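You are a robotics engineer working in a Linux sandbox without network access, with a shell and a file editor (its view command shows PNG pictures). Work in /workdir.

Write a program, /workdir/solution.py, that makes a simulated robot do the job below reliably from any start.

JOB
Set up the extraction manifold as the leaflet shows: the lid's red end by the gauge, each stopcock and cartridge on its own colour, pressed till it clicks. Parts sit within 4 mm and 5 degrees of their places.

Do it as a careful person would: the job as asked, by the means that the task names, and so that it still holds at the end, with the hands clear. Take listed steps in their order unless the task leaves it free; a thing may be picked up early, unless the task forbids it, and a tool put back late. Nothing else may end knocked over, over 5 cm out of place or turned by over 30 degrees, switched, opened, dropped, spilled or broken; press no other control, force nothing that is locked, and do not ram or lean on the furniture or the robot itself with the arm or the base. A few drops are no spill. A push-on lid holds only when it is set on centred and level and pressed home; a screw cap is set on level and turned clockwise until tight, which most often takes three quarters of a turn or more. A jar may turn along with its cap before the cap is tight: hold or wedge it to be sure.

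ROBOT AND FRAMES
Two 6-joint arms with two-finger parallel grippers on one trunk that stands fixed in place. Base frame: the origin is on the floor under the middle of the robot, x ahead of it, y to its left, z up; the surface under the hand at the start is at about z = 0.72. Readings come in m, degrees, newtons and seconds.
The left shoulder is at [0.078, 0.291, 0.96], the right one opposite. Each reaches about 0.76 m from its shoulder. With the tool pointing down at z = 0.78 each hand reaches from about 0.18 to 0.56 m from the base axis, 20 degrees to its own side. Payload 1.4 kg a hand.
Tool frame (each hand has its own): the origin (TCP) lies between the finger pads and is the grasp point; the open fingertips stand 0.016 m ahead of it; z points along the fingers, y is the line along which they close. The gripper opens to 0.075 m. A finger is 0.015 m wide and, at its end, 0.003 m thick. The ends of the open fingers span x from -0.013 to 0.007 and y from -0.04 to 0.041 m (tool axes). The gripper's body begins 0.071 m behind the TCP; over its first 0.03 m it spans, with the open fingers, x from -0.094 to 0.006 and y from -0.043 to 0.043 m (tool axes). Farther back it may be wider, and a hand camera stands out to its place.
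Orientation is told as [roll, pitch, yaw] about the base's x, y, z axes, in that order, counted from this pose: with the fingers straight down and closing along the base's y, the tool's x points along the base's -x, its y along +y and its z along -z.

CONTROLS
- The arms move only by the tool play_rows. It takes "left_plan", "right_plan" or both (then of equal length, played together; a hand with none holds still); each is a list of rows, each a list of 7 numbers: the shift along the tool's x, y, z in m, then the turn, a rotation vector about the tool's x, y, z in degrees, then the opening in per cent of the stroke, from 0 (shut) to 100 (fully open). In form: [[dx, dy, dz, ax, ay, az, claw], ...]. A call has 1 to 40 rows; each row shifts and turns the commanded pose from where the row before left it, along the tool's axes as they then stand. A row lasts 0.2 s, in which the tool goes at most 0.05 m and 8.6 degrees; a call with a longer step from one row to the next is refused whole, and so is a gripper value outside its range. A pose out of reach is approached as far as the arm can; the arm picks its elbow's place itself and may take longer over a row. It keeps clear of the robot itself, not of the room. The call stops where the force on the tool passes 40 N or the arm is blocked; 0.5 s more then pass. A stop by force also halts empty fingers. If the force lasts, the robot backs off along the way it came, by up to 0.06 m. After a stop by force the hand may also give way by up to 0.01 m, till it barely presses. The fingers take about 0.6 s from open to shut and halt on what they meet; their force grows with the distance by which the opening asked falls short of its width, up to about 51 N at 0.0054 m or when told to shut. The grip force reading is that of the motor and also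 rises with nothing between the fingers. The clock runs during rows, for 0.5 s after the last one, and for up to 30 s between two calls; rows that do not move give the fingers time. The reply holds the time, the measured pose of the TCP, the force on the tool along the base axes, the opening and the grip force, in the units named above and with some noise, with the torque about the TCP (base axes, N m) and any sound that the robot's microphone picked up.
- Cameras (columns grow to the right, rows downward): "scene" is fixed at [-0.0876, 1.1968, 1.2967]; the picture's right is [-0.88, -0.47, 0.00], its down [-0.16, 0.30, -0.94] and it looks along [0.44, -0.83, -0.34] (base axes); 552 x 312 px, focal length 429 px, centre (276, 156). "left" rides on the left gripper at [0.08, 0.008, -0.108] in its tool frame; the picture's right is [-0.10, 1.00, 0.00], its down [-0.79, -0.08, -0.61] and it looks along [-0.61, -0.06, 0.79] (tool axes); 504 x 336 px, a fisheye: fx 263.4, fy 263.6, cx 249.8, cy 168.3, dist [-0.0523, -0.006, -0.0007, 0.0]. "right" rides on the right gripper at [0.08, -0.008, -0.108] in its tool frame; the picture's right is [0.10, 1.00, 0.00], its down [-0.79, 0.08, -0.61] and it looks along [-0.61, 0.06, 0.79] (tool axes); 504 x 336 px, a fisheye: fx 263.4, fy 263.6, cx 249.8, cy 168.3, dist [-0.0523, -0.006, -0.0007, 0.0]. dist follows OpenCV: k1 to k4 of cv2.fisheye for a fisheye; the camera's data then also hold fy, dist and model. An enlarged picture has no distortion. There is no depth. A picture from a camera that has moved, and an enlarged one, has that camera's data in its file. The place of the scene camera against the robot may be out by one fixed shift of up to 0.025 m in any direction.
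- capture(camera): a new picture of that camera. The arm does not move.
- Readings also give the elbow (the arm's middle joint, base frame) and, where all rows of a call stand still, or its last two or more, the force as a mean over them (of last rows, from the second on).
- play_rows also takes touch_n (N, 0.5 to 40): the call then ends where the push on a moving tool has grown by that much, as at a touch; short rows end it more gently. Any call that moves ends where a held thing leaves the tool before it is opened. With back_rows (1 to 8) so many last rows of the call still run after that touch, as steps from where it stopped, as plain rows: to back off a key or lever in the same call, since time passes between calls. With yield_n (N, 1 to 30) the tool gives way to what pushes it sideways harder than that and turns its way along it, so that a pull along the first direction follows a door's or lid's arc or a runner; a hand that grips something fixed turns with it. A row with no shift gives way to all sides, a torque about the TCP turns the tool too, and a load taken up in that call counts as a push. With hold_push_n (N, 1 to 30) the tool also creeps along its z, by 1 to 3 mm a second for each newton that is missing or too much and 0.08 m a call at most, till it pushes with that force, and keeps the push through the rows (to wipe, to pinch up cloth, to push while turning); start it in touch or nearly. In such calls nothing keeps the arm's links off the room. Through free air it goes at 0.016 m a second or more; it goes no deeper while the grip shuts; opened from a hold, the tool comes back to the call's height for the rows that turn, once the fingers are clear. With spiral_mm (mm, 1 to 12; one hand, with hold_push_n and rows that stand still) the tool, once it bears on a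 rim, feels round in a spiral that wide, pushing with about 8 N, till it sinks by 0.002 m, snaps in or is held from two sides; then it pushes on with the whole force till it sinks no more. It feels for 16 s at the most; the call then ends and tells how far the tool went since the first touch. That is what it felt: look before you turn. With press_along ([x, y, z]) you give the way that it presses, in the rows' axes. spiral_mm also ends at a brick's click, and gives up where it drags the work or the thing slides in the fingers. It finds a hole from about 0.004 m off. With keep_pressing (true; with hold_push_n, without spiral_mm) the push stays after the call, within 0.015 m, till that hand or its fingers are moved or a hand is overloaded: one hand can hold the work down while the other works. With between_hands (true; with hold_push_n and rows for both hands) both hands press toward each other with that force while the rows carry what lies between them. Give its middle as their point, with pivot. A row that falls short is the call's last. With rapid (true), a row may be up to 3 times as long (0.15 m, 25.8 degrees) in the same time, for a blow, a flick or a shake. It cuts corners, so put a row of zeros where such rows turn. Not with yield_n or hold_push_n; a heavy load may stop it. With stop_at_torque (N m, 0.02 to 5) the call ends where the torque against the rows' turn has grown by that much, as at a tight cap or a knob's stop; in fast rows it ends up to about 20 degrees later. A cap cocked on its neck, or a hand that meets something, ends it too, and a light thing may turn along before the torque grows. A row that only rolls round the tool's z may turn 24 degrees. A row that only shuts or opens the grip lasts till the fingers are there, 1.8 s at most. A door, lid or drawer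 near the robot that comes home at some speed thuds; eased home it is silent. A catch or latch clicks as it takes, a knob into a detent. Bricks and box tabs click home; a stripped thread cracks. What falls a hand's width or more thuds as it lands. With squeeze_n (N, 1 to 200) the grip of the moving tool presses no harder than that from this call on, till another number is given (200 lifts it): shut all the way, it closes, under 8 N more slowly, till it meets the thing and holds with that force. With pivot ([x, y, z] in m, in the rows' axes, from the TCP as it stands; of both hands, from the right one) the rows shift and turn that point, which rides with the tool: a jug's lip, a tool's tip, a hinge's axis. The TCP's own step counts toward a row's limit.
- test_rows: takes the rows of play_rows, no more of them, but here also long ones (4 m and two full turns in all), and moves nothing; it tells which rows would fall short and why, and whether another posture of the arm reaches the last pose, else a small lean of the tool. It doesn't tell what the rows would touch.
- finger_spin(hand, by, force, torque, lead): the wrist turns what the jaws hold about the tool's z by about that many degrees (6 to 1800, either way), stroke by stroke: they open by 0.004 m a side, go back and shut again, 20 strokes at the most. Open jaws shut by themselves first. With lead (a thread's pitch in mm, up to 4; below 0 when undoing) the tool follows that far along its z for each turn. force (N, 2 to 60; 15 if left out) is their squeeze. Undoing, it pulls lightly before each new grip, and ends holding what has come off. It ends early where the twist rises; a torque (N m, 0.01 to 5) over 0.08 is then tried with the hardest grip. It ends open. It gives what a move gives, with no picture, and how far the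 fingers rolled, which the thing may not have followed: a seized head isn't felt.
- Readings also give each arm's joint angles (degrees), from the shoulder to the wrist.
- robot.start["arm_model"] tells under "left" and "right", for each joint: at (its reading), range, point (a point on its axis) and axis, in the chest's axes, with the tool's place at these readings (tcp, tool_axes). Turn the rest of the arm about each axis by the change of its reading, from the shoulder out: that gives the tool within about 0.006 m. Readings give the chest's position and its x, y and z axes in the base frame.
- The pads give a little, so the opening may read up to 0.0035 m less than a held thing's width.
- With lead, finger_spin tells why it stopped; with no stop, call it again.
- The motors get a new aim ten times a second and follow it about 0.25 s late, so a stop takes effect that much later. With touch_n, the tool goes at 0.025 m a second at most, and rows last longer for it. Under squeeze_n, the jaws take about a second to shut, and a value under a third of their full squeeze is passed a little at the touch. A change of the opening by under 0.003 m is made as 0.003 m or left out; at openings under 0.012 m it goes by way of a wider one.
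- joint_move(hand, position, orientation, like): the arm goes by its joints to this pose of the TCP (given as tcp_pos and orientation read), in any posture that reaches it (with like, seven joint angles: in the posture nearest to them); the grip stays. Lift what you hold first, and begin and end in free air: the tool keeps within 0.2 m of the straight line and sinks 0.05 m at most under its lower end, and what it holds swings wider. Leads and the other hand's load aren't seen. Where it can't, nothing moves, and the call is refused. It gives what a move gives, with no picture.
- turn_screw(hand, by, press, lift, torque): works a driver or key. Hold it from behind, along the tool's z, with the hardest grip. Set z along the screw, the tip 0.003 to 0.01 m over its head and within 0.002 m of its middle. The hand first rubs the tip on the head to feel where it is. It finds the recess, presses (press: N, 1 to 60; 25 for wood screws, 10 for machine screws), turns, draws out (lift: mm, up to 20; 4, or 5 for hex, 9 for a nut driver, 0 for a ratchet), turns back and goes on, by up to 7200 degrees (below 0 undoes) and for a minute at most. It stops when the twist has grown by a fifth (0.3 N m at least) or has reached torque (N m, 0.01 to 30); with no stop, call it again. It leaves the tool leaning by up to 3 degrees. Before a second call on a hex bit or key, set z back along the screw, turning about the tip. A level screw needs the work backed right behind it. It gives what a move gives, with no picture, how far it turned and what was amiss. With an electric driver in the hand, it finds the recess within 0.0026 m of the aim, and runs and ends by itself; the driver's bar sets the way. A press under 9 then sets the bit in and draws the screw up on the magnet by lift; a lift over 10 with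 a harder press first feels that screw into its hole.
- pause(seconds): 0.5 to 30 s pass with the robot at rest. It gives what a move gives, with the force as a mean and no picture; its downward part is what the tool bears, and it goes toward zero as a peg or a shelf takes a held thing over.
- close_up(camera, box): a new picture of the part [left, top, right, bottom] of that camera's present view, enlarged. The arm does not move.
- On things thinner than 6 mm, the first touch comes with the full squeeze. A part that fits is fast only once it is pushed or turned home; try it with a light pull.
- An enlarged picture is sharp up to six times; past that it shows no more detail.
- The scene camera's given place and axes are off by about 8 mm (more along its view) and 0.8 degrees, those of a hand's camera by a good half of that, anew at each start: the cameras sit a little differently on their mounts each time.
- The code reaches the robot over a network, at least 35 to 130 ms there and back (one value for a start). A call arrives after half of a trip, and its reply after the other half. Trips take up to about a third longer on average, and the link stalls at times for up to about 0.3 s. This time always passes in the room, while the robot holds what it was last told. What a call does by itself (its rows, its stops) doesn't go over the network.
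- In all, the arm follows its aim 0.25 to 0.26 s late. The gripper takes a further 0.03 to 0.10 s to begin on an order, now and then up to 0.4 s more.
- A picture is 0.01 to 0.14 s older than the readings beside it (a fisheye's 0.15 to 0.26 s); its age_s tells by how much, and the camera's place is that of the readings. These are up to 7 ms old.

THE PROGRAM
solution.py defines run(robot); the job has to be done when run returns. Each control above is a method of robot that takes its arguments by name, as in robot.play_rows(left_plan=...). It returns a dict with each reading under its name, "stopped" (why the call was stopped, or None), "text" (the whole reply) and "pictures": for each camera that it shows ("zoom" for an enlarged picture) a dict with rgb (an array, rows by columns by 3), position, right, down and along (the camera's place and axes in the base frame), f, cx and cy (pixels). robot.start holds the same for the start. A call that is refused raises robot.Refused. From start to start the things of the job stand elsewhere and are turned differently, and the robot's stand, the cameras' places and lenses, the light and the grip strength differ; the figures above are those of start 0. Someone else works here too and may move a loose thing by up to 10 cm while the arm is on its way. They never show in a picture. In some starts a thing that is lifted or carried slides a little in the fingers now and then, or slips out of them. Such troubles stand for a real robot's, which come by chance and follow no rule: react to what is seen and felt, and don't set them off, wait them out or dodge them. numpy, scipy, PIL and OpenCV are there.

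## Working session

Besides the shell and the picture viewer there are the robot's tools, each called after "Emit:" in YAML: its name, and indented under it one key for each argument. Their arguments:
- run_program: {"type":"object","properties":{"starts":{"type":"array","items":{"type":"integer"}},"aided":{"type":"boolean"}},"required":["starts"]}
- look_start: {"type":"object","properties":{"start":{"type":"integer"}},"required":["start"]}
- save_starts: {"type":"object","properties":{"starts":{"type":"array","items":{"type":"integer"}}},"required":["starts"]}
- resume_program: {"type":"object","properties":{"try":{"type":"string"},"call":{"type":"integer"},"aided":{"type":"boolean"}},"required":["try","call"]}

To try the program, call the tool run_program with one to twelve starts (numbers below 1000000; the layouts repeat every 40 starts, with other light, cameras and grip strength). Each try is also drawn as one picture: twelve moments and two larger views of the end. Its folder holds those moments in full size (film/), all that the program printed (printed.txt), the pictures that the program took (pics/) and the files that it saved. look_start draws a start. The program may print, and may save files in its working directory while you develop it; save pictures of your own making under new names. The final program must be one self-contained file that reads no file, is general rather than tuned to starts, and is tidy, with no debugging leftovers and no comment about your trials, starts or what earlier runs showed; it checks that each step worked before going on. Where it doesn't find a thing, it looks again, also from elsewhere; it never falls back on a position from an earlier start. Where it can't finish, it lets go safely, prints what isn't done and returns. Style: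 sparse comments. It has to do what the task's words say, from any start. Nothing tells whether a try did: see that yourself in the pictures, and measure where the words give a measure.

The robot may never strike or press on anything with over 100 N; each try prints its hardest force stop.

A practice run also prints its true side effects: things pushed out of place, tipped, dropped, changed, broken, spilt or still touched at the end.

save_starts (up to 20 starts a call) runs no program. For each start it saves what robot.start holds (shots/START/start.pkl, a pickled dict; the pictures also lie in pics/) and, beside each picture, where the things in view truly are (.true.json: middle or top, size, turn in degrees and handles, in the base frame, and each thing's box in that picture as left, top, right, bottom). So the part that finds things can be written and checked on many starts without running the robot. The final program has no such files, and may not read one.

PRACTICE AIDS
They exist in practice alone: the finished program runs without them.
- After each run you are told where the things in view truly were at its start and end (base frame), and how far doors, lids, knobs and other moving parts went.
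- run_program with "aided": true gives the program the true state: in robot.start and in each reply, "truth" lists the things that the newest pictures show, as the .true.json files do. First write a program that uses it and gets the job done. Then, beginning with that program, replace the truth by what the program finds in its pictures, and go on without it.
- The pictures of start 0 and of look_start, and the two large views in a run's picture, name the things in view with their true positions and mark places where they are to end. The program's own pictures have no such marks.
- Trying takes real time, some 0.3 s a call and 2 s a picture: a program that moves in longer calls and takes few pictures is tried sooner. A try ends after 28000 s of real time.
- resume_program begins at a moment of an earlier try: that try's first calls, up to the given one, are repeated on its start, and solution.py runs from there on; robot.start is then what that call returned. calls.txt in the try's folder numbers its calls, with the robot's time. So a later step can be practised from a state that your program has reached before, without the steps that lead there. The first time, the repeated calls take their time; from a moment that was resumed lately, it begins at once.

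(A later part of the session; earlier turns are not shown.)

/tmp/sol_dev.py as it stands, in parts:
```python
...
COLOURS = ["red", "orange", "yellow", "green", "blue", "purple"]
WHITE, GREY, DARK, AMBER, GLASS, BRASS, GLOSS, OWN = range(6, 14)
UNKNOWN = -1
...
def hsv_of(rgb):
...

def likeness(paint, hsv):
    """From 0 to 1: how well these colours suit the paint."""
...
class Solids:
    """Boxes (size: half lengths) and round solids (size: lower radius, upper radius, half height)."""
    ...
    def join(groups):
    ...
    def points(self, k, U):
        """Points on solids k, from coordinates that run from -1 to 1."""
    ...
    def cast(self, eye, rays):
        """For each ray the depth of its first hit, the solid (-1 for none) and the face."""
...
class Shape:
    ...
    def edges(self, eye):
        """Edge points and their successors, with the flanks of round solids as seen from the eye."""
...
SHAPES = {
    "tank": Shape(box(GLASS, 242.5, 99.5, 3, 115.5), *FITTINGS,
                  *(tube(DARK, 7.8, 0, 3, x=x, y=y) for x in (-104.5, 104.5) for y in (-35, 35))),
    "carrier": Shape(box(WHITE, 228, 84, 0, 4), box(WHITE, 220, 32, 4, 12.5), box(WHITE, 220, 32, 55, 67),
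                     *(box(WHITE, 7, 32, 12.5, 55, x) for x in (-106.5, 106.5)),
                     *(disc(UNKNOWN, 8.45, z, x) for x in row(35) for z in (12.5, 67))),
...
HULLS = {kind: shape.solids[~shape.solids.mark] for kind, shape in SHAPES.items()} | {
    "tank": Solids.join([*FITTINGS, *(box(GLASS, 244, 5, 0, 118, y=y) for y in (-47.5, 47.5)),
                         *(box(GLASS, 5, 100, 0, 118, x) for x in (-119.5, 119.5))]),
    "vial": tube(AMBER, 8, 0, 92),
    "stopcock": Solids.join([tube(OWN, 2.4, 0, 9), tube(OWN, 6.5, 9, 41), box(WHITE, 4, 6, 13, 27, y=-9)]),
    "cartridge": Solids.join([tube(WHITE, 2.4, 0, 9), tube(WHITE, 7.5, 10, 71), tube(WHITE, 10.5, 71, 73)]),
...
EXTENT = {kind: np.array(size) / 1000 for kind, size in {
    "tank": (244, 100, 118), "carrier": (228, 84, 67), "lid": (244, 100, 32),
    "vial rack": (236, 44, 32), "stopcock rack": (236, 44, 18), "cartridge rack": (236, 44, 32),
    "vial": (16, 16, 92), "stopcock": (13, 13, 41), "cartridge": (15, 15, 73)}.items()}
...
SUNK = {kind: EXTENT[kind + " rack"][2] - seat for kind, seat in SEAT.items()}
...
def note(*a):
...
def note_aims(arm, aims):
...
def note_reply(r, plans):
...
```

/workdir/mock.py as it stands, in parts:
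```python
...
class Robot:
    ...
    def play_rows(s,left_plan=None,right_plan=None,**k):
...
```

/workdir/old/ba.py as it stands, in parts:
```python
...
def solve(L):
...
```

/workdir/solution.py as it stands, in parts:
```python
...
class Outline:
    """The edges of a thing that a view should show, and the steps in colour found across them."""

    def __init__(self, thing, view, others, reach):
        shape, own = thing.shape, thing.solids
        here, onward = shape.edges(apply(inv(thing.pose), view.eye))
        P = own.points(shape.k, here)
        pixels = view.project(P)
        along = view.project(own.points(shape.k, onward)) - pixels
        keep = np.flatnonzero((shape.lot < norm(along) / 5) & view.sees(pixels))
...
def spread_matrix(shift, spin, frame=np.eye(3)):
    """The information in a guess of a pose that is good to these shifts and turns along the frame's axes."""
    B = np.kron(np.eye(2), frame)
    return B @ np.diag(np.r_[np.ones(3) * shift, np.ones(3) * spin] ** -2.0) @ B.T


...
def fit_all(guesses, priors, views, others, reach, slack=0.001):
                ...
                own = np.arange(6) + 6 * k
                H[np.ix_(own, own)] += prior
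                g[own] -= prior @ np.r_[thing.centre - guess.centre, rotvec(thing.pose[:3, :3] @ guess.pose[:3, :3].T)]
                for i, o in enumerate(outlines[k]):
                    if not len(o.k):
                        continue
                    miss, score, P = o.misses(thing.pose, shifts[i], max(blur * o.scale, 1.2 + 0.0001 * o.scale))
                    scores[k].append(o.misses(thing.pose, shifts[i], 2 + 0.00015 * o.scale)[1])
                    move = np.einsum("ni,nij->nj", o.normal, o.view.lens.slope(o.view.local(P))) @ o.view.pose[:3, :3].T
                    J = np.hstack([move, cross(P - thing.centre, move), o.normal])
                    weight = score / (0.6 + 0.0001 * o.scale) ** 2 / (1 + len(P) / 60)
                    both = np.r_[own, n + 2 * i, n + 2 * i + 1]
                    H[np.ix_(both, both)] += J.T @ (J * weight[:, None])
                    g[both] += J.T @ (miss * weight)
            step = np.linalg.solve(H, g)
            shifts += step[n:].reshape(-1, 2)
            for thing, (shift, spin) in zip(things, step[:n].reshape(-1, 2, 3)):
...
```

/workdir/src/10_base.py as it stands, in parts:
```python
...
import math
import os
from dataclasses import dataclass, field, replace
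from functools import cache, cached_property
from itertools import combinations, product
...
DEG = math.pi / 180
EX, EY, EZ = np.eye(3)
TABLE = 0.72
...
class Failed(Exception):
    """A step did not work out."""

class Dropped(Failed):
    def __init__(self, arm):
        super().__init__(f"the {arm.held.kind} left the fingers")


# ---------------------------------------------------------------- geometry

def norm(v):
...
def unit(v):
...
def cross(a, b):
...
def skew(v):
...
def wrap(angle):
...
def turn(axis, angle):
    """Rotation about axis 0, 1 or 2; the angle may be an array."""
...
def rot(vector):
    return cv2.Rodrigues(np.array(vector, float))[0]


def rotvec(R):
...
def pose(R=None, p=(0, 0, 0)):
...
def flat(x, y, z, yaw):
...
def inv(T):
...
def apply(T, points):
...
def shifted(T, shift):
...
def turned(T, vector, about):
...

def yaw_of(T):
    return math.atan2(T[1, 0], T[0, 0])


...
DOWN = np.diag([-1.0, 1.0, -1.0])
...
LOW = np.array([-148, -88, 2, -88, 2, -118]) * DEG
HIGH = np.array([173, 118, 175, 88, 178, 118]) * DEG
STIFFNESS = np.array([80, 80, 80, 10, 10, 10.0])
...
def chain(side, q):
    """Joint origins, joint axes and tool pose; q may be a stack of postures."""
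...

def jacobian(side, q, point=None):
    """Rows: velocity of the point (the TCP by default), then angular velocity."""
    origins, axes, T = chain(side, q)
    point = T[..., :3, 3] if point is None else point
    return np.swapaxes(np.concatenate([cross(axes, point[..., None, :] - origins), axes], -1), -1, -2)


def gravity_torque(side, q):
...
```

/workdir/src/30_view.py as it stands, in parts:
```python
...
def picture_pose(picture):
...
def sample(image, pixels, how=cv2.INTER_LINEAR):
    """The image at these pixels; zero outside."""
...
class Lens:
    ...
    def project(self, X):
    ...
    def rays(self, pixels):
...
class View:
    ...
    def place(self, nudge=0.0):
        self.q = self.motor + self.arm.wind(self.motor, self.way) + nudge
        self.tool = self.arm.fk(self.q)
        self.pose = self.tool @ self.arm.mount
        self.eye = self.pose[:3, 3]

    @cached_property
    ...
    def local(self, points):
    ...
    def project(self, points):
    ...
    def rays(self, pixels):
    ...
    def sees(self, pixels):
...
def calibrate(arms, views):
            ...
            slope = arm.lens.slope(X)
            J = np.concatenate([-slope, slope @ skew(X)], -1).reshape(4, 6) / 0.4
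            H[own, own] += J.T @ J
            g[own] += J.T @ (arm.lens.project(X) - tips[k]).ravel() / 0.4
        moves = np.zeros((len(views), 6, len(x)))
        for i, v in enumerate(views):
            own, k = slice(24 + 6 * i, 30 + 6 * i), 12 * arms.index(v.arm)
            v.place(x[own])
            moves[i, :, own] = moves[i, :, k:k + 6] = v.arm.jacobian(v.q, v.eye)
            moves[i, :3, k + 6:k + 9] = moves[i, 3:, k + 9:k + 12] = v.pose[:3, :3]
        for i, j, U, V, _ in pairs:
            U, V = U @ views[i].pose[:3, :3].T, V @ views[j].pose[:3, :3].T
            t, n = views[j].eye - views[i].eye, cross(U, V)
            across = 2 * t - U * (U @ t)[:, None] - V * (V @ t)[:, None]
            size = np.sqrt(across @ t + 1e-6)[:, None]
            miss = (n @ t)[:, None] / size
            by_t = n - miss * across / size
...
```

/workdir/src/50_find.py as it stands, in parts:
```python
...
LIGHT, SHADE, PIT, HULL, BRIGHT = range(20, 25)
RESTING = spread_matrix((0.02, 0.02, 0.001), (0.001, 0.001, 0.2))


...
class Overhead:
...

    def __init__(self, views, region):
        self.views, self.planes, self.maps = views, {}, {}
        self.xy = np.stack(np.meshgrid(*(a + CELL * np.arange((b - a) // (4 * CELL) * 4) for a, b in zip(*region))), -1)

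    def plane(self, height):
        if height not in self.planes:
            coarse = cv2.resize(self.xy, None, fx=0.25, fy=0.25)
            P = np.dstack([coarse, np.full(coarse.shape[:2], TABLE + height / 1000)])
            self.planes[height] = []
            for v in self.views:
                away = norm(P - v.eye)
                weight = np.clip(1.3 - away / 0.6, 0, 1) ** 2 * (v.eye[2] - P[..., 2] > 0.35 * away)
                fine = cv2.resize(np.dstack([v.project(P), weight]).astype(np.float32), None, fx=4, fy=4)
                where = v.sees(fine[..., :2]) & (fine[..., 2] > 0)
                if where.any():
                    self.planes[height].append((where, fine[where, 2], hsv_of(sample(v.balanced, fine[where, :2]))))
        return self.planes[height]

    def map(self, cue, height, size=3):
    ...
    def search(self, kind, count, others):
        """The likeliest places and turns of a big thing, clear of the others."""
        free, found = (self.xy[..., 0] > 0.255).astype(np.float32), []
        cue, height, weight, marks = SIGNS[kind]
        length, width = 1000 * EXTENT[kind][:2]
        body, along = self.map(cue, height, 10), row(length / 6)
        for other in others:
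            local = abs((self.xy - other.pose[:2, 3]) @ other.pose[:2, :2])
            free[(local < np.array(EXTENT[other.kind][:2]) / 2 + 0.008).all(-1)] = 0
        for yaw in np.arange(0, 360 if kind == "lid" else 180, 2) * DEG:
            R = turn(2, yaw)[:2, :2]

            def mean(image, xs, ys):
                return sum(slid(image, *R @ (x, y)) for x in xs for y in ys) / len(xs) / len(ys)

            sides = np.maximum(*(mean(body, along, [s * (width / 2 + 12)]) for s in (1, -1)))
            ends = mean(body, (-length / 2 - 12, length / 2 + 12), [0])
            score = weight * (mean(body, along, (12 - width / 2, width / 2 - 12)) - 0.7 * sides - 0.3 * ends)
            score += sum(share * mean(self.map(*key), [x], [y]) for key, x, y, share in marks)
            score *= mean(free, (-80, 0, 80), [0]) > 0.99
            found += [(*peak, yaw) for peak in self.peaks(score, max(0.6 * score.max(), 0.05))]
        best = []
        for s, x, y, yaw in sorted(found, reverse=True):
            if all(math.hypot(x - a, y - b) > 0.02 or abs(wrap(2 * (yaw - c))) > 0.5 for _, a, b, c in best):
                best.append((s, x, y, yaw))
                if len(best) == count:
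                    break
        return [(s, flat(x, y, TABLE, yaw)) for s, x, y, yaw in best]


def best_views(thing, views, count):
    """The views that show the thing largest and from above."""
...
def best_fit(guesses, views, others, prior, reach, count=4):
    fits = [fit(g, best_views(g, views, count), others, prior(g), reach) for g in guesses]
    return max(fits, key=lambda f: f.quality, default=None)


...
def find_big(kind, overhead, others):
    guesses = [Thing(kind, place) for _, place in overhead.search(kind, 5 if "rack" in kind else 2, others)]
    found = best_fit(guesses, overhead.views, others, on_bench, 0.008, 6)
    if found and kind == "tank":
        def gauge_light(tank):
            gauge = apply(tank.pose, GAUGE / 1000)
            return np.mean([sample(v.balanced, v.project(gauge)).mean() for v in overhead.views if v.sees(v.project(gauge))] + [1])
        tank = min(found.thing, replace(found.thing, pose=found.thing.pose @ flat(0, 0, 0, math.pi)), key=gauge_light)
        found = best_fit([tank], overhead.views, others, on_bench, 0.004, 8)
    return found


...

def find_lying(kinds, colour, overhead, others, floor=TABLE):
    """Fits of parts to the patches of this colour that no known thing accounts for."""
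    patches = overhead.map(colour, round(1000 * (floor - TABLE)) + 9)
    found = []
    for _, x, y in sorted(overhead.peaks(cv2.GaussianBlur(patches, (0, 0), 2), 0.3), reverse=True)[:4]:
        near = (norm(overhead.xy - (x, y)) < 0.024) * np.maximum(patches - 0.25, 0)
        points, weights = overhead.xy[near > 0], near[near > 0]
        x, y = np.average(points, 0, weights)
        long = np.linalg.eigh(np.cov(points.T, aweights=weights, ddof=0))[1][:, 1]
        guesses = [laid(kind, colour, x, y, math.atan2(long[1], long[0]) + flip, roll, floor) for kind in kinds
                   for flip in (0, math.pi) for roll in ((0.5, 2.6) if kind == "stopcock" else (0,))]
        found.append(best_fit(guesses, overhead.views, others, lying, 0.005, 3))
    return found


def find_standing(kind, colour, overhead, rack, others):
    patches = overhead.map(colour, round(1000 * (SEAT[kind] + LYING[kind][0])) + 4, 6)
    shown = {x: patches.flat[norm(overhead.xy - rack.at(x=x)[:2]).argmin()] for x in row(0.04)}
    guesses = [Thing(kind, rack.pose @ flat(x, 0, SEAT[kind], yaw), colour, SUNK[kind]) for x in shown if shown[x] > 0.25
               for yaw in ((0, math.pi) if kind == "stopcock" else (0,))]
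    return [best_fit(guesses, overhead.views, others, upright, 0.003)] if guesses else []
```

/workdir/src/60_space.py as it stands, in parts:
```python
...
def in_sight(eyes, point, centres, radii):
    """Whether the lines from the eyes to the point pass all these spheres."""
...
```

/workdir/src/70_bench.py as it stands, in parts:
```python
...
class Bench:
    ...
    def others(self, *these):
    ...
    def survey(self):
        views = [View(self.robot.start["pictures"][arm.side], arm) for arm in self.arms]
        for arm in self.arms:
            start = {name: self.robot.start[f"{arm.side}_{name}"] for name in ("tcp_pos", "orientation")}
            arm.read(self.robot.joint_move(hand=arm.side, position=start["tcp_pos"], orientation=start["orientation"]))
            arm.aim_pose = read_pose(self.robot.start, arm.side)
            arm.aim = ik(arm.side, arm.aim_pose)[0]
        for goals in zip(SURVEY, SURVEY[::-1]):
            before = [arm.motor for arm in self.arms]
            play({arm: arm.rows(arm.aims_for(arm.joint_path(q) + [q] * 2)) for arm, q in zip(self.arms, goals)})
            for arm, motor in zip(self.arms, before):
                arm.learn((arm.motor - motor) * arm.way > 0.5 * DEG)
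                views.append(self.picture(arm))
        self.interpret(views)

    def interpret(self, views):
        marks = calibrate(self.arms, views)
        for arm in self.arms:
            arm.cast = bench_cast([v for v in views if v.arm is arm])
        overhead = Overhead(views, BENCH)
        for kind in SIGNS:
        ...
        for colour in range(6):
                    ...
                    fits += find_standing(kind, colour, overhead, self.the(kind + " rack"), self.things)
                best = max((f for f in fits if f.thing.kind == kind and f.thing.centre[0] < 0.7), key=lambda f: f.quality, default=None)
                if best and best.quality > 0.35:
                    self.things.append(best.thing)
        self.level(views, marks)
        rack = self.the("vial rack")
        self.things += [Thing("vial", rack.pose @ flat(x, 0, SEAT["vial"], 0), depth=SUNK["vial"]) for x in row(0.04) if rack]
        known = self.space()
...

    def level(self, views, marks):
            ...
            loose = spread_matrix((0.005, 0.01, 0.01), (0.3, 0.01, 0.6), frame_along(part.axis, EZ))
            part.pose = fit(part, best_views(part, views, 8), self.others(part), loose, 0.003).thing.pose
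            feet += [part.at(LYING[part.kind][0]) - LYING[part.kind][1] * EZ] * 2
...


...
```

View /workdir/v/a.png

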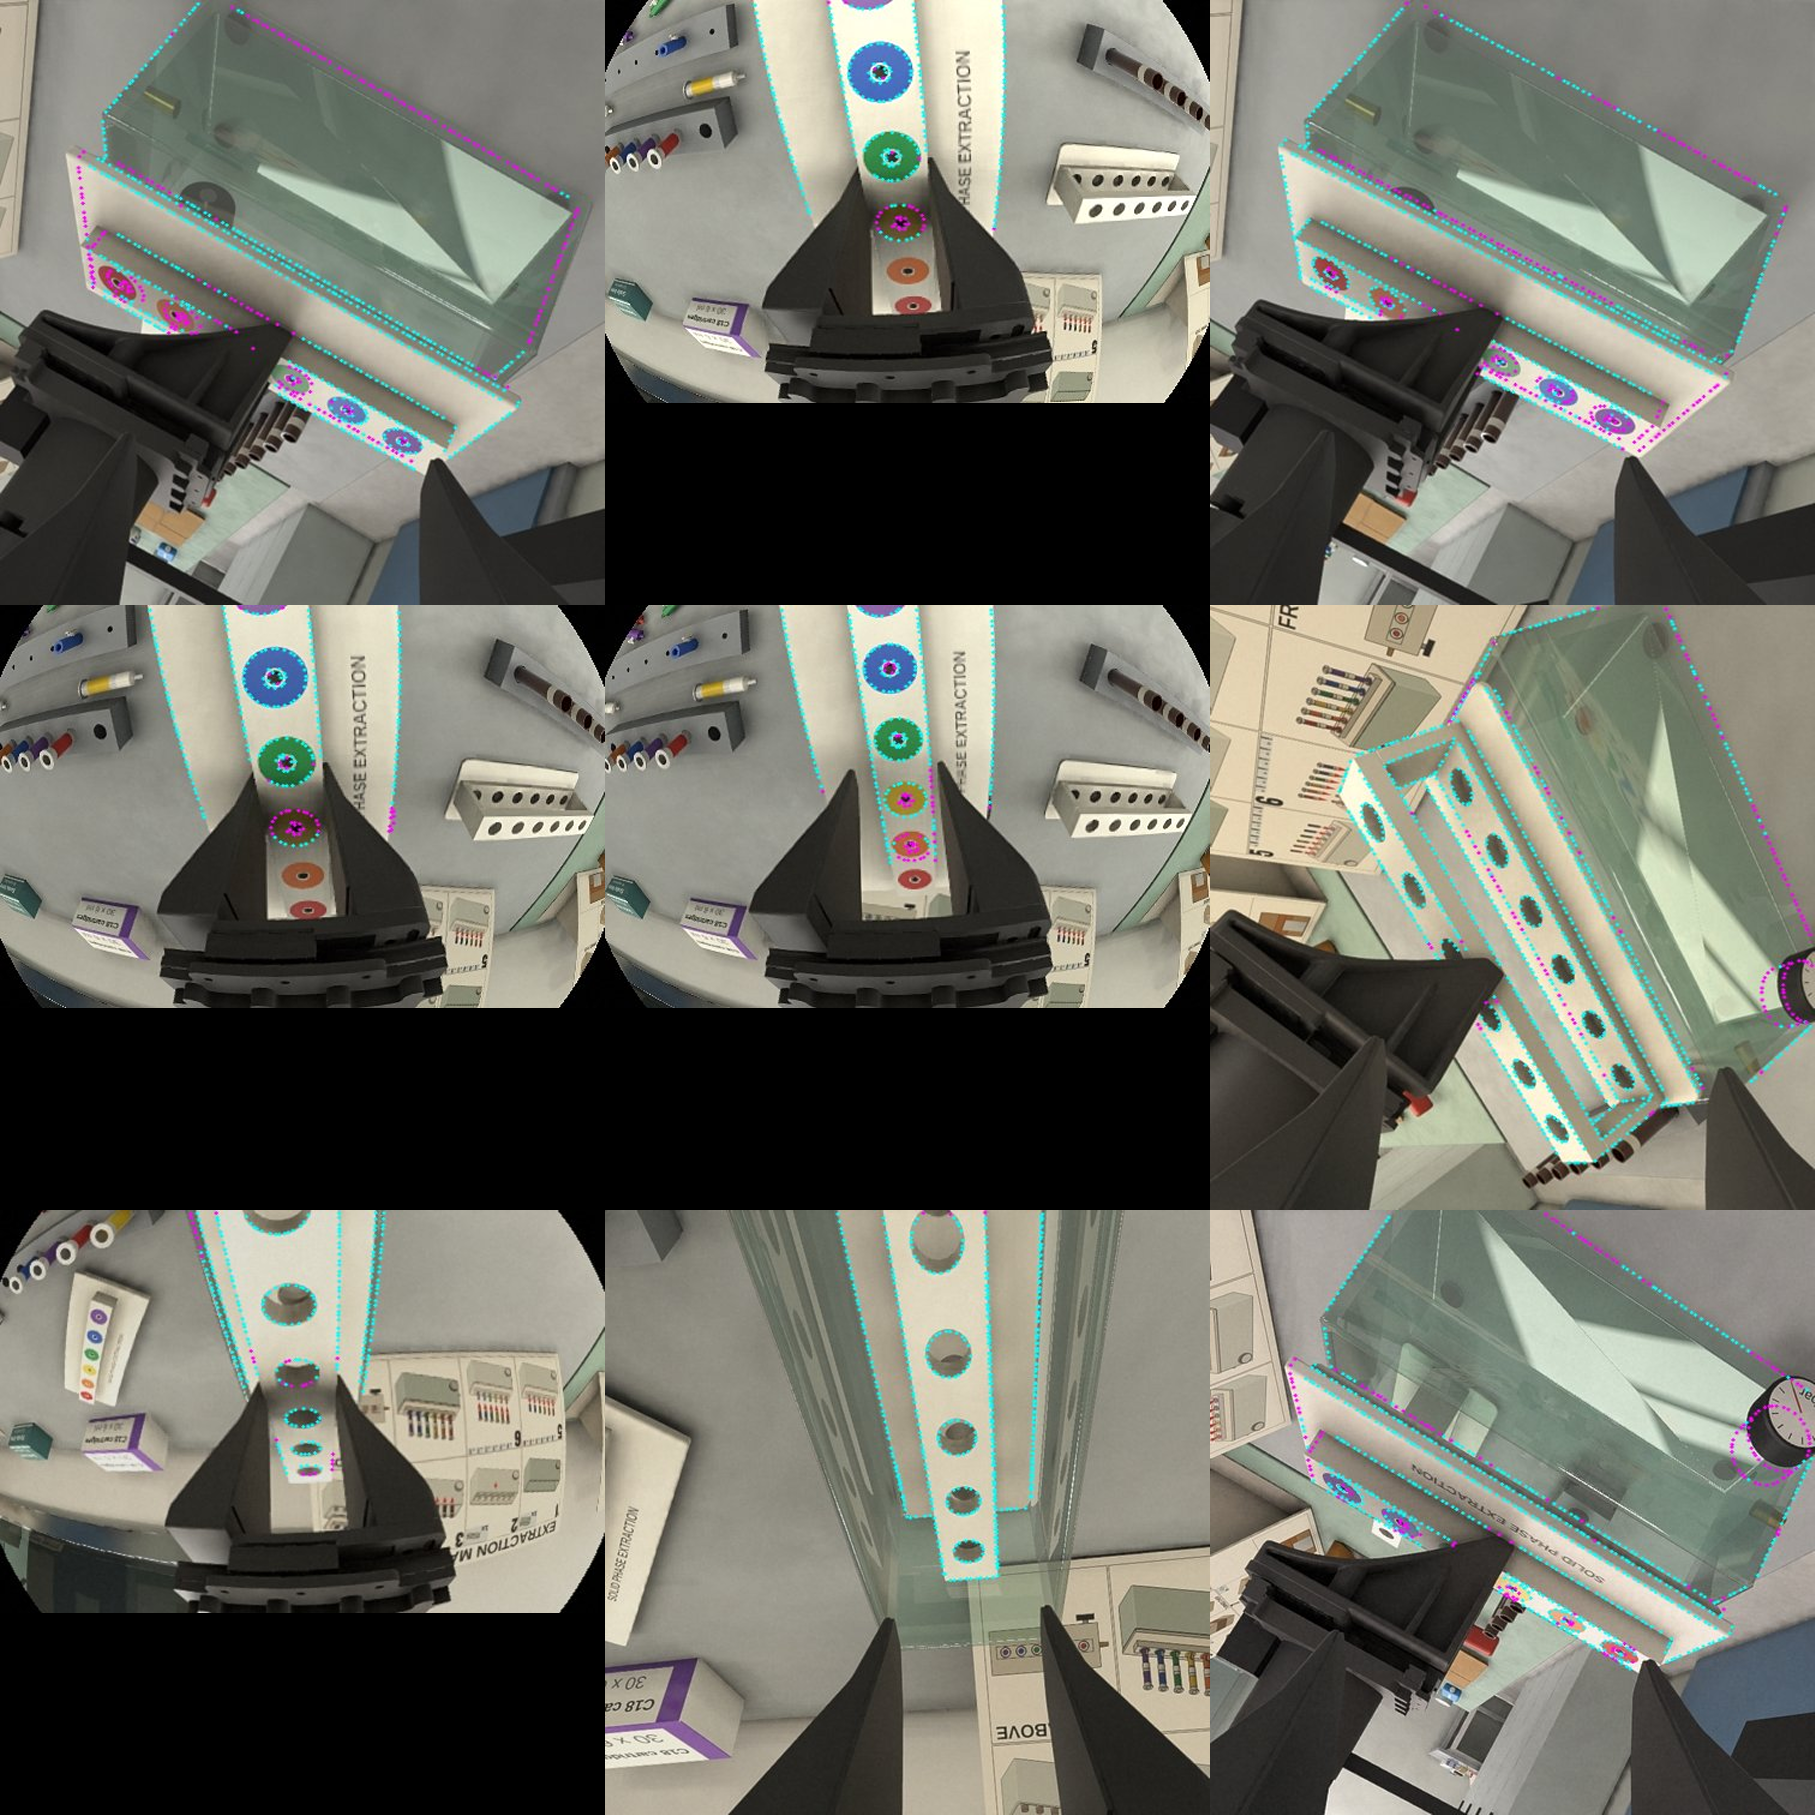

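```bash
cd /workdir; cp -r src old/src_011; python3 - <<'E'
import re
def sub(f,a,b,n=1):
    s=open(f).read(); assert s.count(a)>=1,(f,a); open(f,'w').write(s.replace(a,b) if n==0 else s.replace(a,b,n))
f='src/10_base.py'
sub(f,'''import os
from dataclasses''','''import os
from copy import copy
from dataclasses''')
sub(f,'''    return cv2.Rodrigues(np.array(vector, float))[0]
''','''    K, angle = skew(vector), norm(vector)[..., None, None] / math.pi
    return np.eye(3) + np.sinc(angle) * K + np.sinc(angle / 2) ** 2 / 2 * K @ K
''')
sub(f,'''def yaw_of(T):''','''def motion(twist, about):
    """The rigid motion with this shift of a point and this turn round it."""
    R = rot(twist[..., 3:])
    return pose(R, about + twist[..., :3] - R @ about)


def twist_of(change, about):
    return np.r_[apply(change, about) - about, rotvec(change[:3, :3])]


def yaw_of(T):''')
sub(f,'''def jacobian(side, q, point=None):
    """Rows: velocity of the point (the TCP by default), then angular velocity."""
    origins, axes, T = chain(side, q)
    point = T[..., :3, 3] if point is None else point
''','''def jacobian(side, q, point=(0, 0, 0)):
    """Rows: velocity of a point given in the tool frame, then angular velocity."""
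    origins, axes, T = chain(side, q)
    point = T[..., :3, 3] + T[..., :3, :3] @ point
''')
sub(f,'''class Dropped(Failed):
    def __init__(self, arm):
        super().__init__(f"the {arm.held.kind} left the fingers")


''','')
f='src/30_view.py'
sub(f,'v.arm.jacobian(v.q, v.eye)','v.arm.jacobian(v.q, v.arm.mount[:3, 3])')
sub(f,'''        self.tool = self.arm.fk(self.q)
        self.pose = self.tool @ self.arm.mount
        self.eye = self.pose[:3, 3]
''','''        self.pose = self.arm.fk(self.q) @ self.arm.mount

    @property
    def eye(self):
        return self.pose[:3, 3]

    def moved(self, change):
        view = copy(self)
        view.pose, view.mask, view.balanced = change @ self.pose, self.mask, self.balanced
        return view
''')
E
cat > src/20_arm.py <<'E'
# ------------------------------------------------------------------ the arms

SAG = np.array([0, 0.05, 0.07, 0.2, 0.3, 0]) * DEG
LASH = np.array([0.12, 0.05, 0.03, 0.07, 0.1, 0.16]) * DEG
LOADED_LASH = np.array([0, 0.04, 0.0, 0.13, 0.08, 0.07]) * DEG
DRAG = np.array([0.3, 0.3, 0.4, 0.55, 0.72, 0.52]) * DEG
DRAG_PER_NM = np.array([0, 0.11, 0.11, 0.45, 0.3, 0]) * DEG
# How far a nudge of each joint tends to go wrong: going on, and turning back.
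SCATTER = np.array([[0.06, 0.2, 0.2, 0.06, 0.06, 0.07], [0.2, 0.35, 0.35, 0.14, 0.14, 0.15]]) * DEG
NUDGES = [list(joints) for count in range(1, 6) for joints in combinations((0, 2, 3, 4, 5), count)]
STROKE = 0.075
LEAN = turned(np.eye(4), (0, -1.1 * DEG, 0), np.array([0.28, 0, TABLE]))


def read_pose(reply, side):
    roll, pitch, yaw = np.array(reply[side + "_orientation"]) * DEG
    return pose(turn(2, yaw) @ turn(1, pitch) @ turn(0, roll) @ DOWN, reply[side + "_tcp_pos"])


class Arm:
    """One soft arm. Callers deal in true poses; offsets, sag and friction are made up for here."""

    def __init__(self, robot, side):
        self.robot, self.side = robot, side
        self.offset, self.base, self.bias = np.zeros(6), LEAN, np.zeros(3)
        self.claw, self.way = 100.0, np.zeros(6)
        self.held, self.grasp, self.width, self.weight, self.clicked = None, np.eye(4), 0.0, 0.0, False
        # Lag of each joint behind its command: (drag + drag per N m * load) * way + bias.
        self.lag = np.stack([DRAG, DRAG_PER_NM, np.zeros(6)], 1)
        self.lag_cov = np.array([np.diag([0.25 * DEG, 0.3 * k + 1e-6, 0.3 * DEG]) ** 2 for k in DRAG_PER_NM])
        self.read(robot.start)
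        self.resync()
        picture = robot.start["pictures"][side]
        self.mount = inv(read_pose(robot.start, side)) @ picture_pose(picture)
        self.lens, self.cast = Lens(picture), np.ones(3, np.float32)

    # -- where it is

    def read(self, reply):
        self.reply, side = reply, self.side
        q = np.array(reply[side + "_joint angles"])[[0, 1, 3, 4, 5, 6]] * DEG
        J = jacobian(side, q)[:3]
        miss = np.array(reply[side + "_tcp_pos"]) - fk(side, q)[:3, 3]
        self.motor = q + J.T @ np.linalg.solve(J @ J.T + 0.05 * np.eye(3), miss)
        self.gap = reply[side + "_finger_gap"]
        self.clicked |= "snap" in reply["text"] or "click" in reply["text"]
        self.correct(0)

    def correct(self, shift):
        """Takes note that hereabouts the tool is off by this much."""
        self.base, self.bias = shifted(self.base, shift), self.bias + shift
        if self.held:
            self.held.pose = self.tool @ inv(self.grasp)

    def resync(self):
        self.aim = self.motor.copy()
        self.aim_pose = fk(self.side, self.aim)

    def wind(self, q, way):
        """How far the links stand from the motors."""
        torque = gravity_torque(self.side, q)
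        return self.offset + SAG * torque + LOADED_LASH * np.tanh(torque / 0.05) - LASH * way

    @property
    def q(self):
        return self.motor + self.wind(self.motor, self.way)

    @property
    def tool(self):
        return self.fk(self.q)

    def fk(self, q):
        return self.base @ fk(self.side, q)

    def ik(self, T):
        return ik(self.side, inv(self.base) @ T)

    def jacobian(self, q, point):
        return np.kron(np.eye(2), self.base[:3, :3]) @ jacobian(self.side, q, point)

    # -- what it holds

    def hold(self, thing, place):
        self.held, thing.pose, self.grasp = thing, place, inv(place) @ self.tool

    @property
    def tip(self):
        """The held thing's lower end in the tool frame."""
        return inv(self.grasp)[:3, 3]

    @property
    def emptied(self):
        return self.claw == 0 and self.gap < self.width - 0.005

    def tool_for(self, station, height):
        return shifted(station.pose, height * EZ) @ self.grasp

    def set_gap(self, gap):
        self.claw = float(np.clip(100 * gap / STROKE, 0, 100))

    def grip(self, gap, rows):
        self.set_gap(gap)
        self.send([self.aim] * rows)

    # -- friction

    def _lag_terms(self, q, way):
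        load = abs(gravity_torque(self.side, q))
        return np.stack([way, way * load, np.ones_like(load)], -1)

    def lead(self, q, way):
        """How far the command must lie beyond the motors to move them this way."""
        borne = self.weight * self.jacobian(q, self.tip)[..., 2, :] / STIFFNESS if self.weight else 0
        return (self._lag_terms(q, way) * self.lag).sum(-1) + borne

    def command(self, q, way):
        return q - self.wind(q, way) + self.lead(q, way)

    @property
    def stray(self):
        """How the present lag differs from the expected one."""
        return self.aim - self.motor - self.lead(self.motor, self.way)

    def learn(self, before):
        moved = (self.motor - before) * self.way > 0.3 * DEG
        terms, miss = self._lag_terms(self.motor, self.way), self.stray
        for j in np.flatnonzero(moved & (abs(miss) < 1.2 * DEG) & (not self.weight)):
            self.lag_cov[j][2, 2] += (0.03 * DEG) ** 2
            spread = self.lag_cov[j] @ terms[j]
            gain = spread / (terms[j] @ spread + (0.2 * DEG) ** 2)
            self.lag[j] += gain * miss[j]
            self.lag_cov[j] -= np.outer(gain, spread)

    def aims_for(self, path):
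        """Commands that make the links follow these joint angles; joints that needn't move are eased."""
        path, ways = np.array(path), []
        here, way = self.q, self.way.copy()
        for k, q in enumerate(path):
            soon = path[min(k + 2, len(path) - 1)] - here
            way = np.where(abs(soon) > 0.1 * DEG, np.sign(soon), way)
            here = np.where((q - here) * way > 0, q, here)
            ways.append(way)
        still = (abs(path - self.q) <= 0.1 * DEG).all(0)
        eased = (self.aim + self.motor + self.lead(self.motor, 0 * way)) / 2
        self.way = way
        return np.where(still, eased, self.command(path, np.array(ways)))

    # -- moving

    def rows(self, aims):
        """Rows of play_rows that lead through these commanded joint angles."""
        rows = []
        for aim in aims:
            aim = np.clip(aim, LOW + [0, 0, 14 * DEG, 0, 0, 0], HIGH)
            step = inv(self.aim_pose) @ fk(self.side, aim)
            parts = int(max(norm(step[:3, 3]) / 0.046, norm(rotvec(step[:3, :3])) / (8 * DEG))) + 1
            for k in range(1, parts + 1):
                T = fk(self.side, self.aim + (aim - self.aim) * k / parts)
                step = inv(self.aim_pose) @ T
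                rows.append([*step[:3, 3].tolist(), *(rotvec(step[:3, :3]) / DEG).tolist(), self.claw])
                self.aim_pose = T
            self.aim = aim
        return rows

    def send(self, aims):
        note_aims(self, aims)
        return play({self: self.rows(aims)})

    def follow(self, path, free=True):
        before = self.motor
        stopped = self.send(self.aims_for([*path, path[-1]]))
        if free and not stopped:
            self.learn(before)
        return stopped

    def joint_path(self, goal, start, pace):
        T = fk(self.side, np.linspace(start, goal, 9))
        steps = inv(T[:-1]) @ T[1:]
        need = max(norm(steps[:, :3, 3]).max() / 0.04, max(norm(rotvec(s[:3, :3])) for s in steps) / (7 * DEG))
        return list(np.linspace(start, goal, int(8 * need / pace) + 2)[1:])

    def glide(self, goal, step=0.01, free=True):
        """Moves the tool along a straight line."""
        start = self.tool
        twist = twist_of(goal @ inv(start), start[:3, 3])
        count = int(max(norm(twist[:3]) / step, norm(twist[3:]) / (4 * DEG))) + 1
        poses = motion(np.linspace(0, 1, count + 1)[1:, None] * twist, start[:3, 3]) @ start
        return self.follow(self.ik(poses)[0], free)

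    def rise(self, height, step=0.008, free=False):
        return self.glide(shifted(self.tool, height * EZ), step, free)

    def swung(self, q, point, height):
        """The posture in which the shoulder alone has brought a point of the tool to this height."""
        q = q.copy()
        for _ in range(3):
            q[1] += (height - apply(self.fk(q), point)[2]) / self.jacobian(q, point)[2, 1]
        return q

    def above(self, goal, point, height):
        return self.swung(self.ik(goal)[0], point, apply(goal, point)[2] + height)

    def dip(self, point, height):
        """Moves the shoulder alone, so that the tool keeps to a known arc however the joint sticks."""
        count = int(abs(apply(self.tool, point)[2] - height) / 0.005) + 1
        return self.follow(np.linspace(self.q, self.swung(self.q, point, height), count + 1)[1:], False)

    def take_aim(self, goal, point, within, turn_within, tries=5):
        """Nudges as few joints as will do, till a dip would bring a point of the tool to its place in the goal."""
        scale = np.r_[within, within, 0.006, np.ones(3) * turn_within]
        for tried in range(tries + 1):
            q = self.swung(self.q, point, apply(goal, point)[2])
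            T, J = self.fk(q), self.jacobian(q, point)
            miss = twist_of(goal @ inv(T), apply(T, point)) / scale
            effect = (J - np.outer(J[:, 1] * (1, 1, 0, 1, 1, 1), J[2] / J[2, 1])) / scale[:, None]
            least, change = miss @ miss, np.zeros(6)
            if tried == tries or norm(miss[:2]) < 1 and norm(miss[3:]) < 1.5:
                break
            for joints in NUDGES:
                step = np.zeros(6)
                step[joints] = np.linalg.lstsq(effect[:, joints], miss, rcond=None)[0]
                scatter = np.where(step * self.way > 0, *SCATTER) * (step != 0) * norm(effect.T)
                cost = norm(effect @ step - miss) ** 2 + scatter @ scatter * (0.3 if tried < 2 else 1)
                if cost < least and abs(step).max() < 12 * DEG:
                    least, change = cost, step
            if not change.any():
                break
            note_nudge(self, miss * scale, change)
            self.nudge(change)
        note("aimed", tried, 1000 * (miss * scale)[:2], (miss * scale)[3:] / DEG)

    def nudge(self, change):
        way = np.where(change == 0, self.way, np.sign(change))
        spare = np.where(way == self.way, np.clip(self.stray * way, -0.1 * DEG, 0.5 * DEG), 0) * way
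        aim = np.where(change == 0, self.aim, self.command(self.q + change, way) + spare)
        self.way = way
        self.send([aim] * 2)

    def press(self, goal, push, at, rows=3):
        """Makes for a pose, with a push at a point of the tool that grows over the rows."""
        q = self.ik(goal)[0]
        self.way = np.where(abs(q - self.q) > 0.1 * DEG, np.sign(q - self.q), self.way)
        aim = self.command(q, self.way) + push @ self.jacobian(q, at)[:3] / STIFFNESS
        return self.send([*np.linspace(self.aim, aim, rows + 1)[1:], aim])


def play(plans):
    """Plays the rows of one or both arms; tells why they were stopped, if they were."""
    length = max(len(rows) for rows in plans.values())
    for first in range(0, length, 40):
        count = min(40, length - first)
        named = {arm.side + "_plan": (rows[first:] + [[0] * 6 + [arm.claw]] * count)[:count]
                 for arm, rows in plans.items()}
        reply = next(iter(plans)).robot.play_rows(**named)
        for arm in plans:
            arm.read(reply)
            if reply["stopped"]:
                arm.resync()
        note_reply(reply, plans)
        for arm in plans:
            if arm.held and reply["stopped"] and not arm.emptied:
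                arm.read(arm.robot.pause(seconds=1))
            if arm.held and arm.emptied:
                raise Failed(f"the {arm.held.kind} left the fingers")
        if reply["stopped"]:
            return reply["stopped"]
    return None
E
cat > src/40_fit.py <<'E'
# ------------------------------------------------------- fitting shapes to pictures

DRAWS = np.random.default_rng(0).normal(size=(600, 6)) * (np.arange(600) > 5)[:, None]


@dataclass(eq=False)
class Thing:
    kind: str
    pose: np.ndarray
    colour: int = UNKNOWN
    host: "Thing" = None
    depth: float = 0.0
    lost: bool = False

    def __str__(self):
        return self.kind if self.colour == UNKNOWN else f"{COLOURS[self.colour]} {self.kind}"

    @property
    def shape(self):
        return SHAPES[self.kind]

    @property
    def solids(self):
        own = self.shape.solids
        return replace(own, pose=self.pose @ own.pose, paint=np.where(own.paint == OWN, self.colour, own.paint))

    @property
    def hull(self):
        return replace(HULLS[self.kind], pose=self.pose @ HULLS[self.kind].pose)

    @property
    def axis(self):
        return self.pose[:3, 2]

    @property
    def upright(self):
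        return self.pose[2, 2] > 0.7

    def at(self, z=0.0, x=0.0, y=0.0):
        return apply(self.pose, [x, y, z])

    @property
    def centre(self):
        return self.at(EXTENT[self.kind][2] / 2)

    @property
    def corners(self):
        return apply(self.pose, np.array(list(product((-0.5, 0.5), (-0.5, 0.5), (0, 1)))) * EXTENT[self.kind])

    def moved(self, change):
        return replace(self, pose=change @ self.pose)


def edge_strength(inner, outer, inside, outside, step):
    """From 0 to 1: how much two colours (hsv) and the step between them look like an edge between these paints."""
    suits = likeness(np.where(inner == GLASS, UNKNOWN, inner), inside) * likeness(outer, outside)
    coloured = (inner >= 0) & (inner < WHITE) | (inner == GLASS) | (inner == BRASS)
    suits *= 1 - 0.9 * (coloured & (inner != outer)) * likeness(inner, outside)
    suits *= (inside[..., 2] < outside[..., 2]) | ~np.isin(inner, (DARK, AMBER, GLASS)) | np.isin(outer, (DARK, AMBER))
    return (0.03 + suits) * step ** 2 / (step ** 2 + 0.1 ** 2)


class Outline:
    """The edges of a thing that a view should show, and the steps in colour found across them."""

    def __init__(self, thing, view, others, reach=0.0):
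        shape, own = thing.shape, thing.solids
        here, onward = shape.edges(apply(inv(thing.pose), view.eye))
        P = own.points(shape.k, here)
        pixels = view.project(P)
        along = view.project(own.points(shape.k, onward)) - pixels
        keep = np.flatnonzero((shape.lot < norm(along) / 5) & view.sees(pixels))
        keep = keep[in_sight(P[keep], view.eye, *view.other_arm)]
        P, pixels, k = P[keep], pixels[keep], shape.k[keep]
        normal = unit(along[keep] @ [[0, 1], [-1, 0]])

        scene = Solids.join([own] + [t.hull if t.kind == "tank" else t.solids for t in others])
        depth, hit, face = (a.reshape(2, -1) for a in scene.cast(view.eye, view.rays(np.r_[pixels - normal, pixels + normal])))
        flip = (hit[1] == k) & (hit[0] != k)
        normal[flip] *= -1
        depth, hit, face = (np.where(flip, a[::-1], a) for a in (depth, hit, face))
        distance = norm(P - view.eye)
        shown = (hit[0] == k) & ((hit[1] != k) | (face[0] != face[1])) & (depth[1] > distance - 0.003 - 3 * distance / view.lens.f[0])
        paint = np.where((hit < 0) | (hit >= len(own)) & (scene.paint[hit] == GLASS), UNKNOWN, scene.paint[hit])
        alike = paint[0] == paint[1]
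        shown &= ~alike | (((face[0] != face[1]) | own.mark[k] | (depth[1] > distance + 0.004)) & (paint[0] != GLASS))

        self.view, self.k, self.points = view, k[shown], P[shown]
        self.pixels, self.normal, self.paint = pixels[shown], normal[shown], paint[:, shown]
        self.scale = view.lens.f[0] / norm(thing.centre - view.eye)
        if reach and len(self):
            self._find_steps(int(np.clip(reach * self.scale, 3, 45)) + 3)

    def __len__(self):
        return len(self.k)

    def _find_steps(self, span):
        ticks = np.arange(-span, span + 1.0)
        line = self.pixels[:, None] + ticks[:, None] * self.normal[:, None]
        aside = self.normal[:, None] @ [[0, 1], [-1, 0]]
        rgb = sum(sample(self.view.balanced, line + s * aside) for s in (-1, 0, 1)) / 3
        slope = norm(rgb[:, 2:] - rgb[:, :-2])
        before, peak, after = slope[:, :-2], slope[:, 1:-1], slope[:, 2:]
        hsv, seen = hsv_of(rgb), self.view.sees(line)
        tops = (peak > before) & (peak >= after) & seen[:, :-4] & seen[:, 4:]
        self.strength = tops * edge_strength(*self.paint[:, :, None], hsv[:, :-4], hsv[:, 4:], peak)
        self.places = ticks[2:-2] + np.clip((after - before) / (4 * peak - 2 * (after + before) + 1e-9), -0.5, 0.5)

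    def misses(self, pixels, blur):
        """For the edge points at these pixels: how far off the likeliest step is, and its weight."""
        miss = self.places - ((pixels - self.pixels) * self.normal).sum(1)[:, None]
        score = self.strength / (1 + (miss / blur) ** 2) ** 2
        best = np.arange(len(self)), score.argmax(1)
        return miss[best], score[best]

    def scores(self, pixels=None):
        return self.misses(self.pixels if pixels is None else pixels, 2 + 0.00015 * self.scale)[1]

    def agreement(self, changes, blur):
        """For each rigid change of the thing, the summed strength of the blurred picture's steps under its edges."""
        few, width = slice(None, None, len(self) // 70 + 1), max(blur * self.scale, 1.2)
        image = cv2.blur(self.view.balanced, (int(0.75 * width) * 2 + 1,) * 2)
        pixels = self.view.project(self.points[few] @ changes[:, :3, :3].transpose(0, 2, 1) + changes[:, None, :3, 3])
        inside, outside = (sample(image, pixels + side * width * self.normal[few]) for side in (-1, 1))
        strength = edge_strength(*self.paint[:, few], hsv_of(inside), hsv_of(outside), norm(outside - inside) * 0.7)
        return len(self) * (strength * self.view.sees(pixels)).mean(1)


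def spread_matrix(shift, spin, frame=np.eye(3)):
    """The information in a guess of a pose that is good to these shifts and turns along the frame's axes."""
    B = np.kron(np.eye(2), frame)
    return B @ np.diag(np.r_[np.ones(3) * shift, np.ones(3) * spin] ** -2.0) @ B.T


def outlines_of(group, view, others, reach=0.0):
    outlines = [Outline(t, view, others + [u for u in group if u is not t], reach) for t in group]
    return [o for o in outlines if len(o)]


def likeliest(group, prior, views, others):
    """The rigid change of these things, among many drawn from the prior, that best lays their edges on those seen."""
    outlines = [o for view in views for o in outlines_of(group, view, others)]
    spread, best = np.linalg.cholesky(np.linalg.inv(prior)), np.zeros((6, 6))
    for count, shrink, blur in (600, 1.2, 0.002), (240, 0.35, 0.0012), (120, 0.12, 0.0007):
        trials = np.tile(best, (count // 6, 1)) + shrink * DRAWS[:count]
        changes = motion(trials @ spread.T, group[0].centre)
        score = sum(o.agreement(changes, blur) for o in outlines) / (sum(map(len, outlines)) + 30) - 0.004 * norm(trials) ** 2
        best = trials[np.argsort(-score)[:6]]
    return changes[score.argmax()]


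@dataclass
class Fit:
    thing: Thing
    change: np.ndarray
    scores: list
    views: list

    @property
    def quality(self):
        return sum(s.sum() for s in self.scores) / (sum(map(len, self.scores)) + 5)


STEADY, FIXED, LOOSE = (spread_matrix(*spread) for spread in ((0.0003, 0.001), (1e-6, 1e-6), (0.003, 0.012)))


def fit_all(groups, priors, views, others, reach, changes=None):
    """Moves rigid groups of things, and the cameras, till the things' edges lie on those in the views.

    The priors, and the changes to begin from, are those of the groups and then those of the views."""
    n, centres = len(groups), [group[0].centre for group in groups] + [view.eye for view in views]
    changes = np.array(changes or [np.eye(4)] * len(centres))
    for near in reach, reach / 2.5, reach / 6:
        placed, begun, outlines = [[t.moved(c) for t in group] for group, c in zip(groups, changes)], inv(changes), []
        for k, i in product(range(n), range(n, len(centres))):
            rest = others + [t for group in placed if group is not placed[k] for t in group]
            outlines += [(k, i, o) for o in outlines_of(placed[k], views[i - n].moved(changes[i]), rest, 1.5 * near)]
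        for blur in near * np.array([1, 0.8, 0.6, 0.45]):
            H, scores = np.zeros((6 * len(centres),) * 2), [[np.zeros(0) for _ in views] for _ in groups]
            g = -np.concatenate([prior @ twist_of(*at) for prior, *at in zip(priors, changes, centres)])
            pivots, now = [apply(*at) for at in zip(changes, centres)], [v.moved(c) for v, c in zip(views, changes[n:])]
            for k, prior in enumerate(priors):
                H[6 * k:6 * k + 6, 6 * k:6 * k + 6] = prior
            for k, i, o in outlines:
                view, P = now[i - n], apply(changes[k] @ begun[k], o.points)
                pixels = view.project(P)
                miss, score = o.misses(pixels, max(blur * o.scale, 1.2 + 0.0001 * o.scale))
                scores[k][i - n] = np.r_[scores[k][i - n], o.scores(pixels)]
                move = np.einsum("ni,nij->nj", o.normal, view.lens.slope(view.local(P))) @ view.pose[:3, :3].T
                J = np.hstack([move, cross(P - pivots[k], move), -move, cross(pivots[i] - P, move)])
                weight = score / (0.6 + 0.0001 * o.scale) ** 2 / (1 + len(P) / 60)
                both = np.r_[6 * k:6 * k + 6, 6 * i:6 * i + 6]
                H[np.ix_(both, both)] += J.T @ (J * weight[:, None])
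                g[both] += J.T @ (miss * weight)
            changes = np.array([motion(*step) for step in zip(np.linalg.solve(H, g).reshape(-1, 6), pivots)]) @ changes
    return [Fit(group[0].moved(change), change, s, now) for group, change, s in zip(groups, changes, scores)]


def fit(group, prior, views, others, reach, start=np.eye(4)):
    """The last view is taken to be right, unless there are many."""
    plays = [STEADY] * (len(views) - 1) + [STEADY if len(views) > 3 else FIXED]
    return fit_all([group], [prior] + plays, views, others, reach, [start] + [np.eye(4)] * len(views))[0]


def best(fits):
    return max(fits, key=lambda found: found.quality, default=None)


def locate(group, prior, views, others):
    """The better of two fits: from where the things are thought to be, and from the likeliest place round there."""
    found = fit(group, prior, views, others, 0.003)
    if found.quality < 0.75:
        found = best([found, fit(group, prior, views, others, 0.002, likeliest(group, prior, views, others))])
    return found


def best_roll(stopcock, views, others):
    """The stopcock turned about its axis to where its handle shows, or at least isn't missed."""
    def worth(step):
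        outlines = [o for v in views for o in outlines_of([replace(stopcock, pose=stopcock.pose @ flat(0, 0, 0, step))], v, others, 0.001)]
        return sum((o.misses(o.pixels, 2 + 0.0005 * o.scale)[1] - 0.35)[(o.paint == WHITE).any(0)].sum() for o in outlines) - abs(step)
    return replace(stopcock, pose=stopcock.pose @ flat(0, 0, 0, max(np.arange(-180, 180, 15) * DEG, key=worth)))
E
python3 - <<'E'
def sub(f,a,b):
    s=open(f).read(); assert s.count(a)>=1,(f,a); open(f,'w').write(s.replace(a,b))
f='/workdir/src/50_find.py'
sub(f,'''    fits = [fit(g, best_views(g, views, count), others, prior(g), reach) for g in guesses]
    return max(fits, key=lambda f: f.quality, default=None)''','''    return best([fit([g], prior(g), best_views(g, views, count), others, reach) for g in guesses])''')
sub(f,"RESTING = spread_matrix((0.02, 0.02, 0.001), (0.001, 0.001, 0.2))\n","")
sub(f,"colour, SUNK[kind]) for x in shown","colour, rack, SUNK[kind]) for x in shown")
sub(f,'''        best = []
        for s, x, y, yaw in sorted(found, reverse=True):
            if all(math.hypot(x - a, y - b) > 0.02 or abs(wrap(2 * (yaw - c))) > 0.5 for _, a, b, c in best):
                best.append((s, x, y, yaw))
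                if len(best) == count:
                    break
        return [(s, flat(x, y, TABLE, yaw)) for s, x, y, yaw in best]''','''        kept = []
        for _, x, y, yaw in sorted(found, reverse=True):
            if len(kept) < count and all(math.hypot(x - a, y - b) > 0.02 or abs(wrap(2 * (yaw - c))) > 0.5 for a, b, c in kept):
                kept.append((x, y, yaw))
        return [flat(x, y, self.floor, yaw) for x, y, yaw in kept]''')
sub(f,"for _, place in overhead.search","for place in overhead.search")
sub(f,'''    def __init__(self, views, region):
        self.views, self.planes, self.maps = views, {}, {}''','''    def __init__(self, views, region, floor=TABLE):
        self.views, self.floor, self.planes, self.maps = views, floor, {}, {}''')
sub(f,"TABLE + height / 1000)])","self.floor + height / 1000)])")
sub(f,"def find_lying(kinds, colour, overhead, others, floor=TABLE):","def find_lying(kinds, colour, overhead, others):")
sub(f,"overhead.map(colour, round(1000 * (floor - TABLE)) + 9)","overhead.map(AMBER if colour == UNKNOWN else colour, 9)")
sub(f,"+ flip, roll, floor) for kind","+ flip, roll, overhead.floor) for kind")
f='/workdir/src/70_bench.py'
sub(f,"fit(part, best_views(part, views, 8), self.others(part), loose, 0.003)","fit([part], loose, best_views(part, views, 8), self.others(part), 0.003)")
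sub(f,'''best = max((f for f in fits if f.thing.kind == kind and f.thing.centre[0] < 0.7), key=lambda f: f.quality, default=None)
                if best and best.quality > 0.35:
                    self.things.append(best.thing)''','''found = best([f for f in fits if f.thing.kind == kind and f.thing.centre[0] < 0.7])
                if found and found.quality > 0.35:
                    self.things.append(found.thing)''')
sub(f,'''0), depth=SUNK["vial"])''','''0), UNKNOWN, rack, SUNK["vial"])''')
sub(f,"arm.joint_path(q) + [q] * 2","arm.joint_path(q, arm.q, 1) + [q] * 2")
sub(f,"arm.learn((arm.motor - motor) * arm.way > 0.5 * DEG)","arm.learn(motor)")
E
grep -n "best" src/60_space.py src/62_grips.py src/64_routes.py | head -20
```

```text
src/60_space.py:143:    least, best = 0.012, None
src/60_space.py:148:                least, best = short - 0.001, [a, b, goal]
src/60_space.py:149:    if best is None:
src/60_space.py:151:    return best
src/64_routes.py:73:        best = worth.argmax()
src/64_routes.py:74:        if np.isfinite(worth[best]):
src/64_routes.py:75:            spots.append(Station(None, places[best], 0, 30 * (0.035 - room[best])))
src/64_routes.py:76:            alike = (places[:, :3, :3] * places[best, :3, :3]).sum((1, 2)) > 2.9
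src/64_routes.py:77:            worth[alike & (norm(middles - middles[best]) < 0.07)] = -np.inf
```

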